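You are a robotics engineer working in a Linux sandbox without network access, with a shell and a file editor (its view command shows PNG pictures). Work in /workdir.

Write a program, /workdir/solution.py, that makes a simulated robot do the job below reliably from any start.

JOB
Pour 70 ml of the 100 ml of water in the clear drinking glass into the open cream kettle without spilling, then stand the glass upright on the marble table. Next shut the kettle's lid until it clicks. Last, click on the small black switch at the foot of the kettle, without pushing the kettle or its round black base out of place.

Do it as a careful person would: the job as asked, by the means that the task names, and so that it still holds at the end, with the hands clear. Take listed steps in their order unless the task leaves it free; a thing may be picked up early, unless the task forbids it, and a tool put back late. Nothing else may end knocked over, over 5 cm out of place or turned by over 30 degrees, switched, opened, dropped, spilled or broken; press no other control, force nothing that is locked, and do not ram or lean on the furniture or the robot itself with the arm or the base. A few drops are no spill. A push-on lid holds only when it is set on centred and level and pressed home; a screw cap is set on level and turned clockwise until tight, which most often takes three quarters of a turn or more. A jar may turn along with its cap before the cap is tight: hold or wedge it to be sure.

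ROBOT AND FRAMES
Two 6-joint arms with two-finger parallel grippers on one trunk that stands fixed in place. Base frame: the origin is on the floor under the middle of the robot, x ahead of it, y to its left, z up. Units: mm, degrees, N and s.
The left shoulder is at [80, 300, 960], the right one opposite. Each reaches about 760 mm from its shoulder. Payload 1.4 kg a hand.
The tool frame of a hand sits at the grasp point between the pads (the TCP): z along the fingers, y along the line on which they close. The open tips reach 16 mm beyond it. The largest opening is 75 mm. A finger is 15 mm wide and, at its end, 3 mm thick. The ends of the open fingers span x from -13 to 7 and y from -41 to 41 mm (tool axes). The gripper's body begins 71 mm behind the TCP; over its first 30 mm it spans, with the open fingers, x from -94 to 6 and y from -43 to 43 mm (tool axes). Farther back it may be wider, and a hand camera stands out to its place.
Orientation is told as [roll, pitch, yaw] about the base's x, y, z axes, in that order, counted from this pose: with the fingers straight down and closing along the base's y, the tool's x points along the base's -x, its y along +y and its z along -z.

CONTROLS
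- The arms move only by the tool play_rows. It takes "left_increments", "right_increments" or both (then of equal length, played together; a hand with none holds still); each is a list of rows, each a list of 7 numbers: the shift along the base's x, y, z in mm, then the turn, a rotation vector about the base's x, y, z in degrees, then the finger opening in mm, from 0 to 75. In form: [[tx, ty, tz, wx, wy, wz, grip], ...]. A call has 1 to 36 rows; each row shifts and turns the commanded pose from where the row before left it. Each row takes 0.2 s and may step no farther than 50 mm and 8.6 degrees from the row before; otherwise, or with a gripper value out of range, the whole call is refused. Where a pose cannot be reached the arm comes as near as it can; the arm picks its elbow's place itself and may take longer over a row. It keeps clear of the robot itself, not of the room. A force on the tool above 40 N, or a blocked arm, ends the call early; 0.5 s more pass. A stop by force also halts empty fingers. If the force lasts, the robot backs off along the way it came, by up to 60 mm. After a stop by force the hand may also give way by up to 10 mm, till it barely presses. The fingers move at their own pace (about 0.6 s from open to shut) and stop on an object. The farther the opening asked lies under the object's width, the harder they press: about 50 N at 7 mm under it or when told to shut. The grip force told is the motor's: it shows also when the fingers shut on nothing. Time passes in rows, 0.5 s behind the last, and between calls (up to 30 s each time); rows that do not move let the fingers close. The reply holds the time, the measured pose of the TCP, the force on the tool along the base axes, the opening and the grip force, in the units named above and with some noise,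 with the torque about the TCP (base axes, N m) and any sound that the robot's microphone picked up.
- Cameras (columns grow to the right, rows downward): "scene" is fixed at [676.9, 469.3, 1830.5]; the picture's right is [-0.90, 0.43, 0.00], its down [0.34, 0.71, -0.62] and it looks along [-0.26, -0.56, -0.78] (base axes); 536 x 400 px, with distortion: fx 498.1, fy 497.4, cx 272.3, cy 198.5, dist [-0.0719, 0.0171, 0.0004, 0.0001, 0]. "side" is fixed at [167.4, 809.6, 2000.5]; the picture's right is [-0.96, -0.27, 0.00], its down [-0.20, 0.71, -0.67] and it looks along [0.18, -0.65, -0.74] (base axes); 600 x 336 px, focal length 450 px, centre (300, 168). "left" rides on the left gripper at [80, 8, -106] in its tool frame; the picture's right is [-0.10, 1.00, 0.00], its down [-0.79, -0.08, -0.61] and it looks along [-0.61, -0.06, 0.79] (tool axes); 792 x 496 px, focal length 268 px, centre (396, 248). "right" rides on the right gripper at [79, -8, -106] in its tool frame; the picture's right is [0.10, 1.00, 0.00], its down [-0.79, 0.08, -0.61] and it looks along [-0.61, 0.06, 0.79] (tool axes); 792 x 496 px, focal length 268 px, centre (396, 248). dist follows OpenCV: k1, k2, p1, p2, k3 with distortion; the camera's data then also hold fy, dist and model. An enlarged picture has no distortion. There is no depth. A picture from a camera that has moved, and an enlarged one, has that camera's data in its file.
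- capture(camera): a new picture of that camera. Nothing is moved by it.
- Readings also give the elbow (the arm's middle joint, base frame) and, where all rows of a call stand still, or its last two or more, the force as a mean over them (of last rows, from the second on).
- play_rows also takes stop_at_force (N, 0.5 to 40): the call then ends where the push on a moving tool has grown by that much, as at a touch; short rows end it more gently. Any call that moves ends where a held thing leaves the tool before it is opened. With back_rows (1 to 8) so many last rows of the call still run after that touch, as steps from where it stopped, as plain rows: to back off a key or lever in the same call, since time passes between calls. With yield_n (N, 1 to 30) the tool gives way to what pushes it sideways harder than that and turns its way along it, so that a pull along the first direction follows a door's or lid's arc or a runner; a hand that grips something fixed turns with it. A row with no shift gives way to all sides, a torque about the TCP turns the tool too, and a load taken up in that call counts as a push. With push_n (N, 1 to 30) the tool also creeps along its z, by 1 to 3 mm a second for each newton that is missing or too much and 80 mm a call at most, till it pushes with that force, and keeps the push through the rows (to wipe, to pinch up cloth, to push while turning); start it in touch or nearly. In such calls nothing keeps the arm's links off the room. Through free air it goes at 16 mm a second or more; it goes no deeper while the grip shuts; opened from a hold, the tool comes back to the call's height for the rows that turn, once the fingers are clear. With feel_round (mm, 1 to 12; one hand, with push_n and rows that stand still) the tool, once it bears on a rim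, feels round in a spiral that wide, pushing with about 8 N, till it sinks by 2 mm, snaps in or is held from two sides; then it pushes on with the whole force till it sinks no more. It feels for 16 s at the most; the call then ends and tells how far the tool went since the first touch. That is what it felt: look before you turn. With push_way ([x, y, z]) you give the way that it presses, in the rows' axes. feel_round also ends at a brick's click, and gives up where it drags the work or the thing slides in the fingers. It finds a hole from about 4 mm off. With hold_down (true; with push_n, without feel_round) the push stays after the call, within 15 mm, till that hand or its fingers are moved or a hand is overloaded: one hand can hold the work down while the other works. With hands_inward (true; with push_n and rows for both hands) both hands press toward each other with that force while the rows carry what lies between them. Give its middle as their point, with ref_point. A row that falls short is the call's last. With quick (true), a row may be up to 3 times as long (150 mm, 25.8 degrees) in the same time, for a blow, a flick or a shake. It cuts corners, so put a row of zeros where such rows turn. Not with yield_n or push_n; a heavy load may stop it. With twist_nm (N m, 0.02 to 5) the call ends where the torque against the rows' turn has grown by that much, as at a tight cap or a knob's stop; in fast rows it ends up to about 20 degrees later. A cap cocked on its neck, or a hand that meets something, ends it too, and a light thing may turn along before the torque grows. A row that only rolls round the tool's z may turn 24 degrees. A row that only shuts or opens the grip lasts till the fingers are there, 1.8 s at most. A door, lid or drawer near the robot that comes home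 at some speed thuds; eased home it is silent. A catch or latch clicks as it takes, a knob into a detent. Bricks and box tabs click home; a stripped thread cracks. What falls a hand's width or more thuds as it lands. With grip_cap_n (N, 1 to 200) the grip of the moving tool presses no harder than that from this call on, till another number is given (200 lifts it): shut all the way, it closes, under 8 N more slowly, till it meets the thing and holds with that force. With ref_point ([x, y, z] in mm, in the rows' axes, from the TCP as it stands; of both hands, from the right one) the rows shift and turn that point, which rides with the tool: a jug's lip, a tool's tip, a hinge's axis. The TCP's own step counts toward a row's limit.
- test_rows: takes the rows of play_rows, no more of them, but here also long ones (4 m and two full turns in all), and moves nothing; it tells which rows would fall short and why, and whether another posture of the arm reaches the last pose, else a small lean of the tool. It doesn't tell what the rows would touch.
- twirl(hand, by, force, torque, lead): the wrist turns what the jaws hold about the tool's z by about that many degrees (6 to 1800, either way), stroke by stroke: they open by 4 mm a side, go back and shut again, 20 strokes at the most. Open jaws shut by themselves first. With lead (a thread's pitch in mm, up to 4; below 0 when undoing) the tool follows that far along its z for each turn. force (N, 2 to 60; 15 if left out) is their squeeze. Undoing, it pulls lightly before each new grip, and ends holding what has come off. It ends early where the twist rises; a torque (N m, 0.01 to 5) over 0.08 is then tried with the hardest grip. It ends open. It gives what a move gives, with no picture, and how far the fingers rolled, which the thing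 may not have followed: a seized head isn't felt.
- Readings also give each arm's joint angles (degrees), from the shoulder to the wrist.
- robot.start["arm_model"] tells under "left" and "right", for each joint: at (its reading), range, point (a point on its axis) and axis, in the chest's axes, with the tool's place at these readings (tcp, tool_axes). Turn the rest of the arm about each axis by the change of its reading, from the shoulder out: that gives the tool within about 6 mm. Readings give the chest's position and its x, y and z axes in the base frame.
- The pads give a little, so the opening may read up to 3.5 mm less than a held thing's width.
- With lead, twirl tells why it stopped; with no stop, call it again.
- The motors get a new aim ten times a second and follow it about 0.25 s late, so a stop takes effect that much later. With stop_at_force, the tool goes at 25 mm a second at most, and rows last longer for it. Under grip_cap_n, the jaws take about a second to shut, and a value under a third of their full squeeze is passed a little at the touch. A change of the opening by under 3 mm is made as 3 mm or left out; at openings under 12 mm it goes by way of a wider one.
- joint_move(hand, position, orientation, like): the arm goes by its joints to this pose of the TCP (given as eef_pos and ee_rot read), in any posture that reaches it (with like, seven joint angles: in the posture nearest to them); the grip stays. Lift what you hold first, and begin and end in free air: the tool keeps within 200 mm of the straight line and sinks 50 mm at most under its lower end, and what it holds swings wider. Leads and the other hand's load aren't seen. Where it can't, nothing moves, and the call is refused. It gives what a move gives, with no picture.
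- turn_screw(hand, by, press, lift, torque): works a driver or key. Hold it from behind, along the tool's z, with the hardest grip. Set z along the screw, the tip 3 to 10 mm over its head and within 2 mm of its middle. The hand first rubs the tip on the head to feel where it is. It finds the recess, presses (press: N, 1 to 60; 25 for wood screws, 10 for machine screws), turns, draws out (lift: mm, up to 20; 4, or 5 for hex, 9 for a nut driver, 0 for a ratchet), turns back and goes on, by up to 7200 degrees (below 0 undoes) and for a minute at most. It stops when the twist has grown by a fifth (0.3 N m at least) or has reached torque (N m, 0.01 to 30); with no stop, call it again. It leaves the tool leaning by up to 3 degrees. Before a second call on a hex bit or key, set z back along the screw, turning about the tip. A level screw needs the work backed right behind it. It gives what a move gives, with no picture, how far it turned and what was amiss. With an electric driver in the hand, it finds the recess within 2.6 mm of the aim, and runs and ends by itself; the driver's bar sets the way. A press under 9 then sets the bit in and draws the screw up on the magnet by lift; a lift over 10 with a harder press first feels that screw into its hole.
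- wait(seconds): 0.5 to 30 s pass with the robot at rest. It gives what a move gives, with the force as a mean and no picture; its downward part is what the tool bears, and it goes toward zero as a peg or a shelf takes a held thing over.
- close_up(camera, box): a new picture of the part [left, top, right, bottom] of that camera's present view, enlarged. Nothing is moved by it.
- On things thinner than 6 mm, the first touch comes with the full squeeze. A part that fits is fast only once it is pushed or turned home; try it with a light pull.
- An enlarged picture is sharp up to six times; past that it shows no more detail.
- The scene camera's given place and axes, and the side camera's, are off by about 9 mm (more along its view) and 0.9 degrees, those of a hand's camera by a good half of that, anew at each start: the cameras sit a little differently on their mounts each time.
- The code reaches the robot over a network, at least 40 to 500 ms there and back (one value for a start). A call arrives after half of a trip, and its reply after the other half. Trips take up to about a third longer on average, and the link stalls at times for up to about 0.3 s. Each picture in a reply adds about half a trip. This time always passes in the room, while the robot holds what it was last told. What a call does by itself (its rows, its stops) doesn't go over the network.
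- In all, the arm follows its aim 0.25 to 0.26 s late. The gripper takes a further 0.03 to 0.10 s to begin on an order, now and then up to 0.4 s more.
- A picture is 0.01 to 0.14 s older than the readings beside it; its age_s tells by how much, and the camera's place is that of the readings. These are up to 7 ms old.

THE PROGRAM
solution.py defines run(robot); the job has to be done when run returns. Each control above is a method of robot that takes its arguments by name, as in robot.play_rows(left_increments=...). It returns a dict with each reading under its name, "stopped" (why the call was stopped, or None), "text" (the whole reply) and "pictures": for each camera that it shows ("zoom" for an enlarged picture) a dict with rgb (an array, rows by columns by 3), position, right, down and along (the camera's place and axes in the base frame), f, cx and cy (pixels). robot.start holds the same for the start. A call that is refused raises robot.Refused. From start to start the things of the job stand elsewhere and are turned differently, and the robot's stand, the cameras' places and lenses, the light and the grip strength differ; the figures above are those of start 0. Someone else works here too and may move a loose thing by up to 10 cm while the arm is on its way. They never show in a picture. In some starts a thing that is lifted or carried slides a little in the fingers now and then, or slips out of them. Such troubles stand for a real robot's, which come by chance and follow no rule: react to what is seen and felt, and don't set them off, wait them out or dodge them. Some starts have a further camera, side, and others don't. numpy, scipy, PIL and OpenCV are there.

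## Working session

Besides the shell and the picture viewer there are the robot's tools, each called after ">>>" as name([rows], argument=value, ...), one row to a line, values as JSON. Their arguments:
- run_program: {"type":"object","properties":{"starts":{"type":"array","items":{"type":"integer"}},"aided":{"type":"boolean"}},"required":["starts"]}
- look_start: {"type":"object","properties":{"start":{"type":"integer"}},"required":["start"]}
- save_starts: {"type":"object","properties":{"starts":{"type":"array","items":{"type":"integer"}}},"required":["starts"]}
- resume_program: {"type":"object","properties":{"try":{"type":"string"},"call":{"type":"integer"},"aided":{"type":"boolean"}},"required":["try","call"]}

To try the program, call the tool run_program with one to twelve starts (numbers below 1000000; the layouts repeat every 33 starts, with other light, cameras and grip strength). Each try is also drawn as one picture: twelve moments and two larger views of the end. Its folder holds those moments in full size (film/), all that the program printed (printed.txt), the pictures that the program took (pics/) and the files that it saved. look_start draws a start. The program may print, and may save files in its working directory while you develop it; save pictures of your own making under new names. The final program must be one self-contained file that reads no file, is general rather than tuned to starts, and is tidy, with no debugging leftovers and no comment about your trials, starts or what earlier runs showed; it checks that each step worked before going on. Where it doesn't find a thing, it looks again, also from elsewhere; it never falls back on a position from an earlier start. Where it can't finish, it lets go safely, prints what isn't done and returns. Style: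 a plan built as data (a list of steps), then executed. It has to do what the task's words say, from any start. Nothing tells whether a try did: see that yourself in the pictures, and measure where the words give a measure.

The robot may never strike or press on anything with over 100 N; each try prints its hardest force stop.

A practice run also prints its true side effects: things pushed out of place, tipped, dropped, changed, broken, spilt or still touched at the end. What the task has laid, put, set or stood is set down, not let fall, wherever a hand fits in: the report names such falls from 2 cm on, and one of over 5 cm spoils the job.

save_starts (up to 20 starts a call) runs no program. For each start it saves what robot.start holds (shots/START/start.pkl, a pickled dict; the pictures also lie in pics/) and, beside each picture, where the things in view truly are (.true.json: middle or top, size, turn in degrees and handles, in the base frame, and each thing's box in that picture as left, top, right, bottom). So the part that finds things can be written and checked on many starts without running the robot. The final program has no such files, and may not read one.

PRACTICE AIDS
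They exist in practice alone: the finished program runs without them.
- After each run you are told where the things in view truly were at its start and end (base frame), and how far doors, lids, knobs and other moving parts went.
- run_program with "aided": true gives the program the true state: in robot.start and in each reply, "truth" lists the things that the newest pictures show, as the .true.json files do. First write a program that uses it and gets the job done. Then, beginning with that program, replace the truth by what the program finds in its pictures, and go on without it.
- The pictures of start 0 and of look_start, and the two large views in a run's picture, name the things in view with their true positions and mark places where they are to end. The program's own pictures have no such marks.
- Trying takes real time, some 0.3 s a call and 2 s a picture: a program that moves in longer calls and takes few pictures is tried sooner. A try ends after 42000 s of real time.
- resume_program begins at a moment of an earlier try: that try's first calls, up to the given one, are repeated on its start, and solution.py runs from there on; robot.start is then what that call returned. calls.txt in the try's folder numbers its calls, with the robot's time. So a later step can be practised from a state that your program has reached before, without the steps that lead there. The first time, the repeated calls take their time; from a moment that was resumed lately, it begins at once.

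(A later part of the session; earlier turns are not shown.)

```bash
cd /workdir/dev; ls; cat p1_geom.py p2_shapes.py
```

```text
D_kettle.pkl
cal_g.py
cal_h.py
cal_h2.py
cal_k.py
cal_p.py
dv.py
kin.py
lay.py
m1.py
mont.py
ov.py
p1_geom.py
p2_shapes.py
p3_vision.py
p4_find.py
plan0.py
plan1.py
t_scene.py
tri.py
x2.py
x3.py
x4.py
x5.py
x6.py
x7.py
xbase.py
"""Pour a measured amount from a glass into a kettle, shut the lid and switch the kettle on.

The things are found by fitting the outlines of simple solids to the pictures. The fixed
camera gives their rough places. Before each touch a hand's own camera measures them again,
because the arm's readings are some millimetres and degrees off. Units: mm, degrees, N, ml.
"""
from dataclasses import dataclass
from itertools import combinations, product
from typing import Callable

import cv2
import numpy as np
from scipy.spatial import ConvexHull
from scipy.spatial.transform import Rotation

# ---------------------------------------------------------------- geometry

AHEAD, LEFT, UP = np.eye(3)
FINGERS_DOWN = np.diag([-1.0, 1.0, -1.0])


def turn(vector):
    """The rotation matrix of a rotation vector."""
    return Rotation.from_rotvec(np.radians(vector)).as_matrix()


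def turn_vector(matrix):
    return np.degrees(Rotation.from_matrix(matrix).as_rotvec())


def unit(vector):
    return vector / np.linalg.norm(vector, axis=-1, keepdims=True)


def heading(azimuth):
    """The level direction that lies so many degrees to the left of x."""
    return np.array([np.cos(np.radians(azimuth)), np.sin(np.radians(azimuth)), 0.0])


def azimuth_of(vector):
    return np.degrees(np.arctan2(vector[1], vector[0]))


def angle_between(a, b):
    return np.degrees(np.arccos(np.clip(unit(a) @ unit(b), -1, 1)))


def pointing(azimuth, dip):
    """Tool axes for fingers that point along azimuth, dip degrees down, and close level."""
    return turn([0, 0, azimuth]) @ turn([0, dip - 90, 0]) @ FINGERS_DOWN


class Pose:
    """A place and a set of axes. Called on points, it maps them out of its frame."""

    def __init__(self, place=(0, 0, 0), axes=np.eye(3)):
        self.place = np.array(place, float)
        self.axes = np.array(axes, float)

    def __call__(self, points):
        return np.asarray(points, float) @ self.axes.T + self.place

    def __matmul__(self, inner):
        return Pose(self(inner.place), self.axes @ inner.axes)

    def inverse(self):
        return Pose(-self.axes.T @ self.place, self.axes.T)

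    def shifted(self, shift):
        return Pose(self.place + shift, self.axes)

    def turned(self, vector, about):
        spin = turn(vector)
        return Pose(about + spin @ (self.place - about), spin @ self.axes)

    def toward(self, other, share):
        spin = turn(share * turn_vector(other.axes @ self.axes.T))
        return Pose(self.place + share * (other.place - self.place), spin @ self.axes)


def grid(directions, reaches, steps):
    """Shifts on a grid: along each direction, so far either way in such steps."""
    marks = [np.arange(-reach, reach + step / 2, step) for reach, step in zip(reaches, steps)]
    return np.array(list(product(*marks))) @ np.asarray(directions)


# ---------------------------------------------------------------- the shapes of things

class Solid:
    """A convex piece of a thing. Its look tells what to expect at its outline."""

    def __init__(self, look, *corners):
        hull = ConvexHull(np.vstack(corners))
        self.look = look
        self.corners = hull.points[hull.vertices]
        self.faces = np.unique(hull.equations.round(4), axis=0)

    def at(self, pose):
        return Solid(self.look, pose(self.corners))

    def gap(self, points):
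        """How far the points lie outside at the least; negative inside."""
        return (points @ self.faces[:, :3].T + self.faces[:, 3]).max(axis=1)

    def first_hit(self, origin, rays):
        """Where along each ray the solid begins; infinite for a miss."""
        slope = rays @ self.faces[:, :3].T
        where = -(self.faces[:, :3] @ origin + self.faces[:, 3]) / np.where(slope == 0, 1e-12, slope)
        enter = np.where(slope < 0, where, 0).max(axis=1)
        leave = np.where(slope >= 0, where, np.inf).min(axis=1)
        return np.where(enter < leave, enter, np.inf)


def ring(z, radius, first=0, last=360, count=49):
    return np.array([radius * heading(a) + z * UP for a in np.linspace(first, last, count)])


def block(xs, ys, zs):
    return np.array([[x, y, z] for x in xs for y in ys for z in zs], float)


def rounded(xs, ys, zs, radius, edge):
    """A block with upright edges rounded by radius, and upper and lower edges by edge."""
    points = []
    for x, y, first in ((xs[1] - radius, ys[1] - radius, 0), (xs[0] + radius, ys[1] - radius, 90),
                        (xs[0] + radius, ys[0] + radius, 180), (xs[1] - radius, ys[0] + radius, 270)):
        for lean in np.radians([0, 30, 60, 90]):
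            for z in (zs[0] + edge * (1 - np.sin(lean)), zs[1] - edge * (1 - np.sin(lean))):
                points.append(ring(z, radius - edge * (1 - np.cos(lean)), first, first + 90, 5) + [x, y, 0])
    return np.vstack(points)


def rod(start, end, radius):
    """The corners of a round rod that lies in a plane of constant x or constant z."""
    along = unit(np.subtract(end, start, dtype=float))
    first = unit(np.cross(along, [1, 0, 0] if abs(along[0]) < 0.3 else UP))
    circle = ring(0, radius, count=17)[:, :2] @ np.array([first, np.cross(along, first)])
    return np.vstack([circle + start - 2 * along, circle + end + 2 * along])


def tube(look, radius, *points):
    return [Solid(look, rod(a, b, radius)) for a, b in zip(points, points[1:])]


# The site's frame stands on the table under the kettle's axis, with y toward the spout.
KETTLE_TOP = 212
LID_OPEN = 82
SWITCH_ON = 14


def lid_frame(angle):
    """On the lid's hinge: y runs across the lid, z out of its top."""
    return Pose([0, -62, 215], turn([angle, 0, 0]))


def switch_frame(angle):
    """On the switch's pivot: x runs out along the paddle."""
    return Pose(axes=turn([0, 0, 209.7])) @ Pose([73, 0, 38], turn([0, angle, 0]))


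def lid_solids(angle):
    disc = np.vstack([ring(-4.5, 52), ring(-2.5, 58.8), ring(0.5, 58.8), ring(6, 36)])
    knob = np.vstack([ring(16, 10, count=13), ring(21, 11, count=13), ring(24, 6, count=13)])
    return [Solid("dark", np.minimum(disc, [99, 42, 99]) + [0, 61.5, 0]).at(lid_frame(angle)),
            Solid("dark", knob + [0, 75.4, 0]).at(lid_frame(angle))]


def switch_solids(angle):
    return [Solid("dark", block([25.3, 53], [-12.3, 12.3], [-2.7, 1.4])).at(switch_frame(angle)),
            Solid("dark", block([0, 30], [-5, 5], [-2, 2])).at(switch_frame(angle))]


# The base, the dark foot, the body, the gauge, the mouth, the spout and the handle.
KETTLE_BODY = [
    Solid("dark", ring(0, 89.5), ring(23.5, 89.5)),
    Solid("dark", ring(16, 79.4), ring(32, 79.4)),
    Solid("cream", ring(32, 79.4), ring(120, 70.5), ring(207.6, 58.6)),
    Solid("dark", ring(50, 78.4, 158.7, 176.5, 5), ring(120, 71.3, 157.8, 177.4, 5), ring(160, 65.9, 157, 178.2, 5)),
    Solid("dark", ring(211, 55.8), ring(211.3, 55.8)),
    Solid("vague", ring(170, 63, 80, 100, 3), ring(213, 60, 60, 120, 3), block([-8, 8], [78], [215])),
    *tube("dark", 10.4, [0, -62, 192.5], [0, -107.7, 192.5], [0, -125.6, 174.6], [0, -125.6, 75.2],
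          [0, -107.7, 57.3], [0, -76, 57.3]),
]


def kettle_solids(lid, switch=0):
    return KETTLE_BODY + lid_solids(lid) + switch_solids(switch)


def hand_solids(opening):
    """The fingers, the gripper's body and its motor in the tool's frame."""
    finger = np.vstack([block([-9, 7], [-1, 3], [16]), block([9.5], [-1, 23], [-50, -69]),
                        [[-88, 0, -57], [-88, 20, -69]]]) + [0, opening / 2, 0]
    return [Solid("vague", finger), Solid("vague", finger * [1, -1, 1]),
            Solid("vague", block([-94, 10], [-46, 46], [-101, -62])),
            Solid("vague", np.vstack([ring(-100, 32, count=13), ring(-190, 32, count=13)]) + [-44, 0, 0])]


# Edges of the left hand's open fingers as its camera sees them; the right hand is its mirror image.
FINGER_EDGES = [
    [[-36.5, 37.5, -27.3], [-8.1, 37.5, 15.8], [6.9, 36, 11.8], [7.9, 59.1, -50.9], [7.9, 59.1, -68],
     [-26.5, 59.1, -68]],
    [[7.5, 2, -63.4], [7.5, 22, -63.4]],
    [[-21.5, -61, -61.8], [9.9, -61, -61.7], [6.9, -36, 11.8], [-8.1, -37.5, 15.8], [-41.5, -37.5, -34.9]],
]


def hand_points(opening):
    """Points all over the left hand and its camera, to measure the room round them."""
    *flat, motor = (solid.corners for solid in hand_solids(opening))
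    camera = [[83 + x, y, -112 + z] for y in (-4, 20) for x, z in ((18, 0), (-18, 0), (0, 18), (0, -18), (-45, 5))]
    between = [a + share * (b - a) for corners in flat for a, b in combinations(corners, 2)
               for share in (0.25, 0.5, 0.75)]
    return np.vstack([*flat, between, motor, motor * [1, 1, 0] + [0, 0, -145], camera])


def kettle_bulk():
    """The room that the kettle takes up, in fewer and plainer pieces."""
    return [Solid("bulk", ring(0, 90, count=25), ring(24, 90, count=25)),
            Solid("bulk", ring(24, 80, count=25), ring(213, 61, count=25), block([-8, 8], [78], [215])),
            Solid("bulk", block([-11, 11], [-141, -60], [46, 204])),
            Solid("bulk", block([0, 54], [-13, 13], [-4, 4])).at(switch_frame(0)),
            Solid("bulk", block([-59, 59], [0, 105], [-6, 25])).at(lid_frame(LID_OPEN))]


# The sandwich press, in a frame on the table under its middle, with the handle toward -x.
PRESS = [
    Solid("red", rounded([-124, 123], [-150, 150], [8, 43], 19, 15)),
    Solid("red", rounded([-123, 123], [-150, 150], [72, 118], 21, 21)),
    Solid("black", block([-115, 120], [-140, 140], [45, 75])),
    *tube("dark", 11, [-125, -106, 84], [-160, -106, 84], [-177, -90, 84], [-177, 90, 84],
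          [-160, 106, 84], [-125, 106, 84]),
]
PRESS_BULK = [
    Solid("bulk", rounded([-127, 135], [-152, 152], [0, 117], 8, 4)),
    Solid("bulk", rounded([-191, -110], [-119, 119], [72, 97], 15, 6)),
    Solid("bulk", block([-141, -120], [-124, -100], [12, 44])),
]

# The table's top, in a frame on its front edge.
SLAB = Solid("marble", block([0, 790], [-700, 900], [-36, 0]))

# The glass, in a frame under the middle of its foot.
GLASS_TOP = 90
GLASS_FLOOR = 7.2
GLASS = Solid("glass", ring(0, 24.1), ring(GLASS_TOP, 29.4))
GLASS_POINTS = np.vstack([ring(z, 24.5 + z / 17, count=17) for z in (0, 30, 60, GLASS_TOP)])


def bore(height):
    """The glass's inner radius."""
    return np.interp(height, [GLASS_FLOOR, GLASS_TOP], [22.4, 27.7])


def volume_up_to(level):
    low, high = bore(GLASS_FLOOR), bore(level)
    return np.pi * (level - GLASS_FLOOR) * (low ** 2 + low * high + high ** 2) / 3000


def volume_kept(tilt):
    """What stays in the glass when it is tilted so far."""
    heights = np.linspace(GLASS_FLOOR, GLASS_TOP, 200)
    shore = bore(GLASS_TOP) - (GLASS_TOP - heights) / np.tan(np.radians(tilt))
    arc = np.arccos(np.clip(shore / bore(heights), -1, 1))
    areas = bore(heights) ** 2 * (arc - np.sin(2 * arc) / 2)
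    return areas.mean() * (GLASS_TOP - GLASS_FLOOR) / 1000


def tilt_keeping(volume):
    tilts = np.arange(89, 5, -0.5)
    return float(np.interp(volume, [volume_kept(tilt) for tilt in tilts], tilts))
```

```bash
cd /workdir/dev; cat p3_vision.py p4_find.py dv.py
```

```text
# ---------------------------------------------------------------- outlines in pictures

# What changes on crossing an outline outward: the weights of log red, green and blue,
# then the weight of a change of any kind.
CONTRASTS = {
    "dark": [1.2, 1.2, 1.2, 0],
    "red": [-5, 3, 2, 0],
    "cream": [0, 0, 0, 4],
    "marble": [4, 0, -4, 0],
    "glass": [14, -12, 0, 1.5],
}


class View:
    """A picture with its camera. Pixel (0, 0) is the middle of the first pixel."""

    def __init__(self, picture):
        self.place = np.array(picture["position"], float)
        self.axes = unit(np.array([picture["right"], picture["down"], picture["along"]], float))
        self.focal = np.array([picture["f"], picture.get("fy", picture["f"])])
        self.centre = np.array([picture["cx"], picture["cy"]]) - 0.5
        self.warp = np.array(picture.get("dist", [0, 0]), float)[:2]
        self.light = np.log(picture["rgb"].astype(np.float32) + 16)
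        self.size = np.array(self.light.shape[1::-1])
        self.open = np.ones(self.light.shape[:2], np.float32)
        self.slopes = {}

    @property
    def camera(self):
        return Pose(self.place, self.axes.T)

    def put(self, camera):
        self.place, self.axes = camera.place, camera.axes.T

    def across(self, point):
        """Two directions across the ray to a point, then the ray's own."""
        ray = unit(point - self.place)
        side = unit(np.cross(self.axes[1], ray))
        return np.array([side, np.cross(ray, side), ray])

    def box_round(self, point, half):
        """The part of the picture that shows so many millimetres round a point."""
        middle = (self.size - 1) / 2
        reach = middle * min(half * self.focal[0] / max(self.depth(point), half) / middle[1], 1)
        centre = np.clip(self.project(point), reach, 2 * middle - reach)
        return [int(edge) for edge in (*(centre - reach), *(centre + reach))]

    def depth(self, points):
        return (points - self.place) @ self.axes[2]

    def project(self, points):
        local = (np.asarray(points, float) - self.place) @ self.axes.T
        flat = local[..., :2] / np.maximum(local[..., 2:], 1.0)
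        spread = np.minimum((flat ** 2).sum(-1, keepdims=True), 1.5)
        return self.centre + self.focal * flat * (1 + self.warp[0] * spread + self.warp[1] * spread ** 2)

    def shows(self, pixels, border=2):
        return ((pixels > border) & (pixels < self.size - 1 - border)).all(-1)

    def cover(self, solids, pose):
        """Disregard what these solids hide."""
        for solid in solids:
            pixels = np.clip(self.project(pose(solid.corners)), -2e4, 2e4).astype(np.int32)
            cv2.fillConvexPoly(self.open, cv2.convexHull(pixels), 0)
            cv2.polylines(self.open, [cv2.convexHull(pixels)], True, 0, 5)
        self.slopes = {}

    def change(self, pixels, normals, blur):
        """The step in log colour across each pixel along its normal."""
        if blur not in self.slopes:
            soft = cv2.GaussianBlur(self.light, (0, 0), blur)
            scale = 2.5 * np.hypot(blur, 0.7) * self.open[..., None]
            self.slopes[blur] = [np.gradient(soft, axis=axis) * scale for axis in (1, 0)]
        places = pixels.astype(np.float32)
        across, down = (cv2.remap(slope, places, None, cv2.INTER_LINEAR) for slope in self.slopes[blur])
        return across * normals[..., :1] + down * normals[..., 1:]


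@dataclass
class Outline:
    """Points on expected edges, their outward normals in the picture and their contrasts."""
    points: np.ndarray
    normals: np.ndarray
    contrasts: np.ndarray

    def __len__(self):
        return len(self.points)

    def __getitem__(self, chosen):
        return Outline(self.points[chosen], self.normals[chosen], self.contrasts[chosen])

    @staticmethod
    def joined(parts):
        parts = [Outline(np.zeros((0, 3)), np.zeros((0, 2)), np.zeros((0, 4))), *parts]
        return Outline(*(np.vstack([getattr(part, name) for part in parts])
                         for name in ("points", "normals", "contrasts")))

    def response(self, view, pixels, blur):
        """How well the picture shows each edge at the given pixels (trials by points by 2)."""
        change = view.change(pixels, self.normals, blur)
        tone = change.mean(-1, keepdims=True)
        any_kind = np.sqrt(tone[..., 0] ** 2 + 4 * ((change - tone) ** 2).sum(-1))
        return (change * self.contrasts[:, :3]).sum(-1) + any_kind * self.contrasts[:, 3]


def trace(view, line, contrast, spacing):
    """The outline along a line of points that runs clockwise round the inside in the picture."""
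    pixels = view.project(line)
    runs = np.diff(pixels, axis=0)
    length = np.r_[0, np.cumsum(np.linalg.norm(runs, axis=1) + 1e-9)]
    marks = np.arange(spacing / 2, length[-1], max(spacing, length[-1] / 2000))
    piece = np.searchsorted(length, marks) - 1
    share = (marks - length[piece]) / (length[piece + 1] - length[piece])
    depth = view.depth(line)
    share = share * depth[piece] / (share * depth[piece] + (1 - share) * depth[piece + 1])
    points = line[piece] + share[:, None] * (line[piece + 1] - line[piece])
    normals = unit(runs[piece][:, ::-1] * [1, -1])
    found = Outline(points, normals, np.tile(contrast, (len(points), 1)).astype(float))
    pixels = view.project(points)
    inside = view.shows(pixels)
    column, row = pixels[inside].round().astype(int).T
    return found[inside][view.open[row, column] > 0]


def silhouette(view, corners, contrast, spacing):
    corners = corners[view.depth(corners) > 15]
    if len(corners) < 3:
        return Outline.joined([])
    order = cv2.convexHull(view.project(corners).astype(np.float32), returnPoints=False).ravel()
    return trace(view, corners[np.r_[order, order[0]]], contrast, spacing)


def solids_outline(solids, behind=(), spacing=4):
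    """The function that tells which edges these solids show in a view at a pose.

    The solids given as behind only hide edges or rob them of their contrast.
    """
    shown = [index for index, solid in enumerate(solids) if solid.look in CONTRASTS]
    solids = [*solids, *behind]
    looks = np.array([solid.look for solid in solids] + ["nothing"])

    def outline(view, pose):
        parts = [silhouette(view, pose(solids[i].corners), CONTRASTS[looks[i]], spacing) for i in shown]
        owner = np.repeat(shown, [len(part) for part in parts])
        edges = Outline.joined(parts)
        aside = edges.normals @ view.axes[:2] * (view.depth(edges.points) / view.focal[0])[:, None]
        rays = (np.vstack([edges.points - 0.5 * aside, edges.points + aside]) - view.place) @ pose.axes
        hits = [solid.first_hit(pose.inverse()(view.place), rays) for solid in solids]
        inner, outer = np.argmin(hits + [np.full(len(rays), 1e9)], axis=0).reshape(2, -1)
        edges.contrasts[(looks[owner] == "cream") & (looks[outer] == "dark")] = -np.array(CONTRASTS["dark"])
        return edges[(inner == owner) & (looks[outer] != looks[owner]) & (looks[outer] != "vague")]

    return outline


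@dataclass
class Match:
    pose: Pose
    score: float
    count: int


def grade(view, outline, pose, blur=1.0):
    """The share of the outline that the picture bears out at this pose."""
    edges = outline(view, pose)
    if len(edges) < 8:
        return Match(pose, 0.0, len(edges))
    pixels = view.project(edges.points) + blur * np.array([-1, 0, 1])[:, None, None] * edges.normals
    response = edges.response(view, pixels, blur).max(axis=0)
    return Match(pose, float(np.clip(response, 0, 1).mean()), len(edges))


def sweep(view, outline, poses, shifts, blur, keep, apart=15):
    """Try each pose at each shift. Returns the best few that lie apart."""
    trials = []
    for pose in poses:
        edges = outline(view, pose)
        if len(edges) >= 8:
            pixels = view.project(edges.points + shifts[:, None])
            scores = np.tanh(edges.response(view, pixels, blur)).sum(axis=1) / (len(edges) + 20)
            trials += [(scores[i], pose.shifted(shifts[i])) for i in np.argsort(-scores)[:60]]
    best = []
    for _, pose in sorted(trials, key=lambda trial: -trial[0]):
        if len(best) < keep and all(np.linalg.norm(pose.place - other.place) > apart for other in best):
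            best.append(pose)
    return best


def refine(view, outline, pose, prior, about, spread, reaches=(10, 10, 6, 6, 4, 4, 2.5, 2.5, 2.5)):
    """Pull the outline onto the picture's edges, searching within fewer and fewer pixels.

    The pose may leave the prior by spread: three shifts, then three turns about a point.
    """
    stiffness = np.diag(1 / np.r_[spread[:3], np.radians(spread[3:])] ** 2)
    for reach in reaches:
        edges = outline(view, pose)
        if len(edges) < 8:
            break
        blur = max(0.8, reach / 5)
        offsets = np.linspace(-reach, reach, 21)[:, None]
        pixels = view.project(edges.points)
        response = np.maximum(edges.response(view, pixels + offsets[..., None] * edges.normals, blur), 0)
        peak = response.max(axis=0)
        odds = (response / (peak + 1e-6)) ** 3 * np.exp(-1.5 * (offsets / reach) ** 2) + 1e-6
        odds /= odds.sum(axis=0)
        miss = (odds * offsets).sum(axis=0)
        trust = np.tanh(peak) ** 2 / ((odds * (offsets - miss) ** 2).sum(axis=0) + blur ** 2)
        pull = np.stack([((view.project(edges.points + 0.1 * way) - pixels) * edges.normals).sum(1) / 0.1
                         for way in np.eye(3)], axis=1)
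        moved = pose @ prior.inverse()
        pivot = moved(about)
        slopes = np.hstack([pull, np.cross(edges.points - pivot, pull)])
        strayed = np.r_[pivot - about, np.radians(turn_vector(moved.axes))]
        step = np.zeros(6)
        for _ in range(3):
            weighted = slopes.T * (0.5 * trust / (1 + ((miss - slopes @ step) / (0.4 * reach)) ** 2))
            step = np.linalg.solve(weighted @ slopes + stiffness, weighted @ miss - stiffness @ strayed)
        pose = pose.turned(np.degrees(step[3:]), pivot).shifted(step[:3])
    return grade(view, outline, pose)


def best_of(matches):
    return max(matches, key=lambda match: match.score * min(match.count / 60, 1), default=Match(Pose(), 0.0, 0))


# ---------------------------------------------------------------- finding the things

TABLE_HEIGHT = 860
ON_TABLE = [60, 60, 2.5, 0.7, 0.7, 5]


def fit_fingers(view, side, tool):
    """Where the view shows the open fingers, which the readings put at tool."""
    lines = [np.array(line, float) for line in FINGER_EDGES]
    if side == "right":
        lines = [line[::-1] * [1, -1, 1] for line in lines]

    def outline(view, pose):
        return Outline.joined([trace(view, pose(line), CONTRASTS["dark"], 4) for line in lines])

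    guesses = sweep(view, outline, [tool], grid(view.axes, (14, 14, 27), (2, 2, 3)), 3, 3, apart=8)
    return best_of([refine(view, outline, guess, tool, view.place, [6, 6, 8, 0.4, 0.4, 0.4]) for guess in guesses])


def search_kettle(view, lid):
    """Search the whole table within the arms' reach, in a view in the base frame."""
    outline = solids_outline(kettle_solids(lid), spacing=5)
    middles = np.array([620, 0, TABLE_HEIGHT]) + grid([AHEAD, LEFT], (110, 220), (220, 220))
    poses = [Pose(middle, turn([0, 0, yaw])) for middle in middles for yaw in (-30, 0, 30)]
    guesses = sweep(view, outline, poses, grid([AHEAD, LEFT], (112, 112), (7, 7)), 2.5, 4, apart=25)
    return best_of([refine(view, outline, guess, guess, guess.place, [30, 30, 12, 1, 1, 20]) for guess in guesses])


def fit_site(view, outline, reach):
    """How far the site lies from where this view expects it."""
    shifts = grid(view.across(100 * UP)[:2], (reach, reach), (3, 3))
    guesses = sweep(view, outline, [Pose()], shifts, 3, 2) if reach else []
    spread = [6 + reach / 5] * 3 + [2.5] * 3
    return best_of([refine(view, outline, guess, Pose(), view.place, spread) for guess in guesses or [Pose()]])


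def find_table_edge(view):
    """The frame on the table's front edge, which runs along the site's y."""
    def outline(view, pose):
        near = Solid("marble", np.clip(SLAB.corners, -400, 400))
        edges = silhouette(view, pose(near.corners), CONTRASTS["marble"], 4)
        return edges[abs(pose.inverse()(edges.points)[:, 0]) < 0.5]

    poses = [Pose(x * AHEAD) for x in range(-380, -100, 40)]
    guesses = sweep(view, outline, poses, grid([AHEAD], [20], [2]), 1.5, 3)
    return best_of([refine(view, outline, guess, guess, guess.place, [10, 0.1, 0.1, 0.1, 0.1, 2], (6, 4, 3, 3))
                    for guess in guesses])


def find_press(view, kettle):
    outline = solids_outline(PRESS)
    poses = [Pose(middle) for middle in np.array([50, 380, 0]) + grid([AHEAD, LEFT], (80, 80), (80, 80))]
    view.cover(kettle, Pose())
    guesses = sweep(view, outline, poses, grid([AHEAD, LEFT], (40, 40), (5, 5)), 3, 2, apart=25)
    return best_of([refine(view, outline, guess, guess, guess.place, [30, 30, 3, 1, 1, 8]) for guess in guesses])


def glass_outline(view, pose):
    """The glass's silhouette, the lower edge of its water and the near side of its rim."""
    eye = pose.inverse()(view.place)
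    facing = azimuth_of(eye) + (0 if eye[2] > GLASS_FLOOR else 180)
    way = 1 if eye[2] > GLASS_FLOOR else -1
    arcs = [ring(7.4, 21.4, facing + 70 * way, facing - 70 * way, 29)]
    if eye[2] > GLASS_TOP + 10:
        arcs.append(ring(GLASS_TOP, 27.7, facing - 70, facing + 70, 29))
    spacing = np.clip(2 * view.focal[0] / np.linalg.norm(eye), 2, 5)
    return Outline.joined([silhouette(view, pose(GLASS.corners), CONTRASTS["glass"], spacing),
                           *(trace(view, pose(arc), CONTRASTS["glass"], spacing) for arc in arcs)])


def guess_glass(view, around, reach, free):
    """The likeliest free places of a glass that stands within reach of a point, best first."""
    poses = [Pose(around + shift) for shift in grid([AHEAD, LEFT], [reach * 2 / 3] * 2, [reach * 2 / 3] * 2)]
    guesses = sweep(view, glass_outline, poses, grid([AHEAD, LEFT], [reach / 3] * 2, (4, 2)), 1.5, 14, apart=20)
    matches = [refine(view, glass_outline, guess, guess, guess.place, ON_TABLE, (5, 4, 3, 2.5))
               for guess in guesses if free(guess.place)]
    return [match.pose for match in sorted(matches, key=lambda match: -match.score * min(match.count / 60, 1))]


def fit_glass(view, prior, spread, reach, about=45):
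    """Fit the glass near its prior pose, from several distances."""
    middle = prior(about * UP)
    scale = view.focal[0] / view.depth(middle)
    shifts = grid(view.across(middle), (reach, reach, 1.5 * reach), (1, 1, reach / 4))
    guesses = sweep(view, glass_outline, [prior], shifts, round(max(1.5, 0.7 * scale), 1), 4, apart=5)
    reaches = np.maximum(np.round(scale * np.array([2.5, 2.5, 1.5, 1.5, 1, 1])), 2.5)
    return best_of([refine(view, glass_outline, guess, prior, middle, spread, reaches) for guess in guesses])


def measure_water(view, glass):
    """The volume in a standing glass, from the dark ellipse of its surface; None if there is none."""
    levels = np.arange(GLASS_FLOOR + 4, GLASS_TOP - 6, 0.2)
    scores = []
    for level in levels:
        edge = trace(view, glass(ring(level, bore(level) - 0.9)[::-1]), CONTRASTS["dark"], 5)
        response = edge.response(view, view.project(edge.points)[None], 1.5) if len(edge) > 20 else np.zeros(1)
        scores.append(np.tanh(2.5 * response).mean())
    return float(volume_up_to(levels[np.argmax(scores)])) if max(scores) > 0.25 else None


def measure_angle(view, part_at, rest, angles):
    """The angle at which the outline of a hinged part fits best."""
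    scores = []
    for angle in angles:
        edges = solids_outline(part_at(angle), rest)(view, Pose())
        response = edges.response(view, view.project(edges.points)[None], 2) if len(edges) > 20 else np.zeros(1)
        scores.append(np.tanh(response).mean())
    return float(angles[np.argmax(scores)]) if max(scores) > 0.25 else None


import json,glob,pickle,os
for _f in sorted(glob.glob('/workdir/dev/p[1-9]_*.py')): exec(compile(open(_f).read(),_f,'exec'))
np.set_printoptions(precision=1,suppress=True,linewidth=170)
def pic(f):
    f=f[:-4] if f.endswith('.png') else f
    c=json.load(open(f+'.json')); c['rgb']=cv2.imread(f+'.png')[...,::-1].copy(); return c
def start(s): return pickle.load(open(f'/workdir/shots/{s}/start.pkl','rb'))
def paint(p,view,outs,s=1,rot=False,crop=None):
    im=cv2.resize(p['rgb'][...,::-1],None,fx=s,fy=s,interpolation=cv2.INTER_CUBIC)
    for o,col in outs:
        for u in view.project(o.points if hasattr(o,'points') else o): cv2.circle(im,tuple(np.int32(((u+.5)*s-.5)*16)),14,col,-1,cv2.LINE_AA,4)
    if crop is not None:
        c=(np.array(crop)*s).astype(int); im=im[max(c[1],0):c[3],max(c[0],0):c[2]]
    return im[::-1,::-1].copy() if rot else im
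def sheet(ims,cols,f='/tmp/v/a.png',w=None):
    if w: ims=[cv2.resize(i,(w,int(w*i.shape[0]/i.shape[1])),interpolation=cv2.INTER_AREA) for i in ims]
    h=max(i.shape[0] for i in ims);W=max(i.shape[1] for i in ims); ims=[cv2.copyMakeBorder(i,0,h-i.shape[0],0,W-i.shape[1],0) for i in ims]
    while len(ims)%cols: ims.append(np.zeros_like(ims[0]))
    cv2.imwrite(f,np.vstack([np.hstack(ims[i:i+cols]) for i in range(0,len(ims),cols)]))
def tool_of(st,side): return Pose(st[side+'_eef_pos'],Rotation.from_euler('xyz',st[side+'_ee_rot'],degrees=True).as_matrix()@FINGERS_DOWN)
def bundle(make,D,items,free,rounds=4,reach=3,sd=4):
    """items: [view,pose,prior,about,spread,key]; make(D,key)->outline fn. Gauss-Newton on shape parameters with poses marginalised."""
    D=dict(D); D0=dict(D)
    for it in range(rounds):
        n=len(free); H=np.eye(n)/sd**2; b=-np.array([D[k]-D0[k] for k in free])/sd**2; sc=[]; cache={}
        for item in items:
            v,pose,prior,about,spread,key=item
            if key not in cache: cache[key]=[make(D,key)]+[make({**D,k:D[k]+1.0},key) for k in free]
            outs=cache[key]; m=refine(v,outs[0],pose,prior,about,spread,(reach*2,reach*1.5,reach,reach)); item[1]=pose=m.pose; sc.append(m.score)
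            e=outs[0](v,pose); px=v.project(e.points); off=np.linspace(-reach,reach,21)[:,None]
            r=np.maximum(e.response(v,px+off[...,None]*e.normals,.8),0); pk=r.max(0); o=(r/(pk+1e-6))**3*np.exp(-1.5*(off/reach)**2)+1e-6; o/=o.sum(0); miss=(o*off).sum(0)
            w=.5*np.tanh(pk)**2/((o*(off-miss)**2).sum(0)+.64)/(1+(miss/(.6*reach))**2)
            from scipy.spatial import cKDTree
            S=[]
            for f in outs[1:]:
                e2=f(v,pose); p2=v.project(e2.points); d,j=cKDTree(np.c_[p2,e2.normals*12]).query(np.c_[px,e.normals*12])
                s=((p2[j]-px)*(e.normals+e2.normals[j])/2).sum(1); s[(d>9)|(abs(s)<.03)]=0; S.append(s)
            pull=np.stack([((v.project(e.points+.1*a)-px)*e.normals).sum(1)/.1 for a in np.eye(3)],1); mv=pose@prior.inverse(); pv=mv(about)
            J=np.c_[np.array(S).T,pull,np.cross(e.points-pv,pull)]; A=(J.T*w)@J; c=(J.T*w)@miss
            K=np.diag(1/np.r_[spread[:3],np.radians(spread[3:])]**2); A[n:,n:]+=K; c[n:]-=K@np.r_[pv-about,np.radians(turn_vector(mv.axes))]
            X=A[:n,n:]@np.linalg.inv(A[n:,n:]); v.slopes={}; H+=A[:n,:n]-X@A[n:,:n]; b+=c[:n]-X@c[n:]
        st=np.linalg.solve(H,b)
        for k,s in zip(free,st): D[k]=round(D[k]+float(np.clip(s,-3,3)),2)
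        print('score %.3f min %.2f'%(np.mean(sc),min(sc)),flush=True)
    print({k:round(v,1) for k,v in D.items()}); return D
```

```bash
cd /workdir/dev; cat xbase.py
```

```text
import numpy as np, pickle, json
from scipy.spatial.transform import Rotation as Rot
np.set_printoptions(precision=1,suppress=True,linewidth=160)
import builtins
def print(*a):
    with open('log.txt','a') as f: builtins.print(*a,file=f)
R0=np.diag([-1.,1,-1])
def rot_from_rpy(rpy): return Rot.from_euler('xyz',rpy,degrees=True).as_matrix()@R0
def rv(v): return Rot.from_rotvec(np.radians(v)).as_matrix()
def lg(R): return np.degrees(Rot.from_matrix(R).as_rotvec())
def tool(az,down,roll=0): return rv([0,0,az])@rv([0,-(90-down),0])@R0@rv([0,0,roll])
def proj(c,p):
    d=np.array(p)-c['position']; z=d@c['along']; return c['cx']+c['f']*(d@c['right'])/z,c['cy']+c['f']*(d@c['down'])/z
class X:
    def __init__(s,robot):
        s.r=robot; st=s.last=robot.start; s.T={}
        s.cur={h:[np.array(st[h+'_eef_pos']),rot_from_rpy(st[h+'_ee_rot'])] for h in('left','right')}
        s.grip={h:st[h+'_opening'] for h in s.cur}; s.note(st); s.cams=dict(st['pictures'])
    def note(s,r):
        if 'left_eef_pos' in r: s.last=r
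        for t in r.get('truth',[]) or []: s.T[t['name']]=t
        return r
    def pose(s,h): return np.array(s.last[h+'_eef_pos']),rot_from_rpy(s.last[h+'_ee_rot'])
    def path(s,h,poses,grip=None,still=2,**kw):
        if grip is not None: s.grip[h]=grip
        rows=[];p0,Q=s.cur[h]
        for p,R in poses:
            rows.append([*(p-p0),*lg(R@Q.T),s.grip[h]]); p0,Q=p,R
        rows+=[[0]*6+[s.grip[h]]]*still
        s.cur[h]=[p0,Q]
        for i in range(0,len(rows),36):
            r=s.note(s.r.play_rows(**{h+'_increments':[[float(v) for v in x] for x in rows[i:i+36]]},**kw))
            ex=[l for l in r['text'].split('\n') if not l.startswith(('left_','right_','chest','clock','left joints','right joints'))]
            if r['stopped'] or 'out of reach' in r['text']:
                s.cur[h]=list(s.pose(h)); break
        p,R=s.pose(h)
        print('t',r['clock'],h,'cmd',p0,'err',p-p0,lg(R@Q.T),'F',r[h+'_wrist_force'],r.get(h+'_mean force'),'open',r[h+'_opening'],r[h+'_grasp_force'],r['stopped'],ex)
        return r
    def go(s,h,p,R=None,grip=None,v=30,w=6,**kw):
        p=np.array(p,float);p0,Q=s.cur[h];R=Q if R is None else R
        d=p-p0;o=lg(R@Q.T);n=int(max(np.linalg.norm(d)/v,np.linalg.norm(o)/w))+1
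        return s.path(h,[(p0+d*i/n,rv(o*i/n)@Q) for i in range(1,n+1)],grip,**kw)
    def cap(s,c):
        r=s.note(s.r.capture(camera=c)); s.cams[c]=r['pictures'][c]; return s.cams[c]
    def camnow(s,c):
        if c not in('left','right'): return s.cams[c]
        st=s.r.start; c0=st['pictures'][c]; p0,Q=np.array(st[c+'_eef_pos']),rot_from_rpy(st[c+'_ee_rot']); p,R=s.pose(c); M=R@Q.T
        return dict(c0,position=p+M@(c0['position']-p0),right=M@c0['right'],down=M@c0['down'],along=M@c0['along'])
    def zoom(s,c,p,half):
        cam=s.camnow(c); u,v=proj(cam,p); H,W=cam['rgb'].shape[:2]
        hv=min(half*cam['f']/((np.array(p)-cam['position'])@cam['along']),H/2-1); hu=hv*W/H
        u=np.clip(u,hu,W-hu);v=np.clip(v,hv,H-hv)
        r=s.note(s.r.close_up(camera=c,box=[int(u-hu),int(v-hv),int(u+hu),int(v+hv)])); return r['pictures']['zoom']
    def servo(s,h,p,R,n=2,**kw):
        "go, keeping the present offset between command and reading, then trim"
        for i in range(n):
            q,Q=s.pose(h); s.go(h,s.cur[h][0]+(np.array(p)-q),R@Q.T@s.cur[h][1],**kw)
        q,Q=s.pose(h); print('   servo left',q-p,lg(Q@R.T))
```

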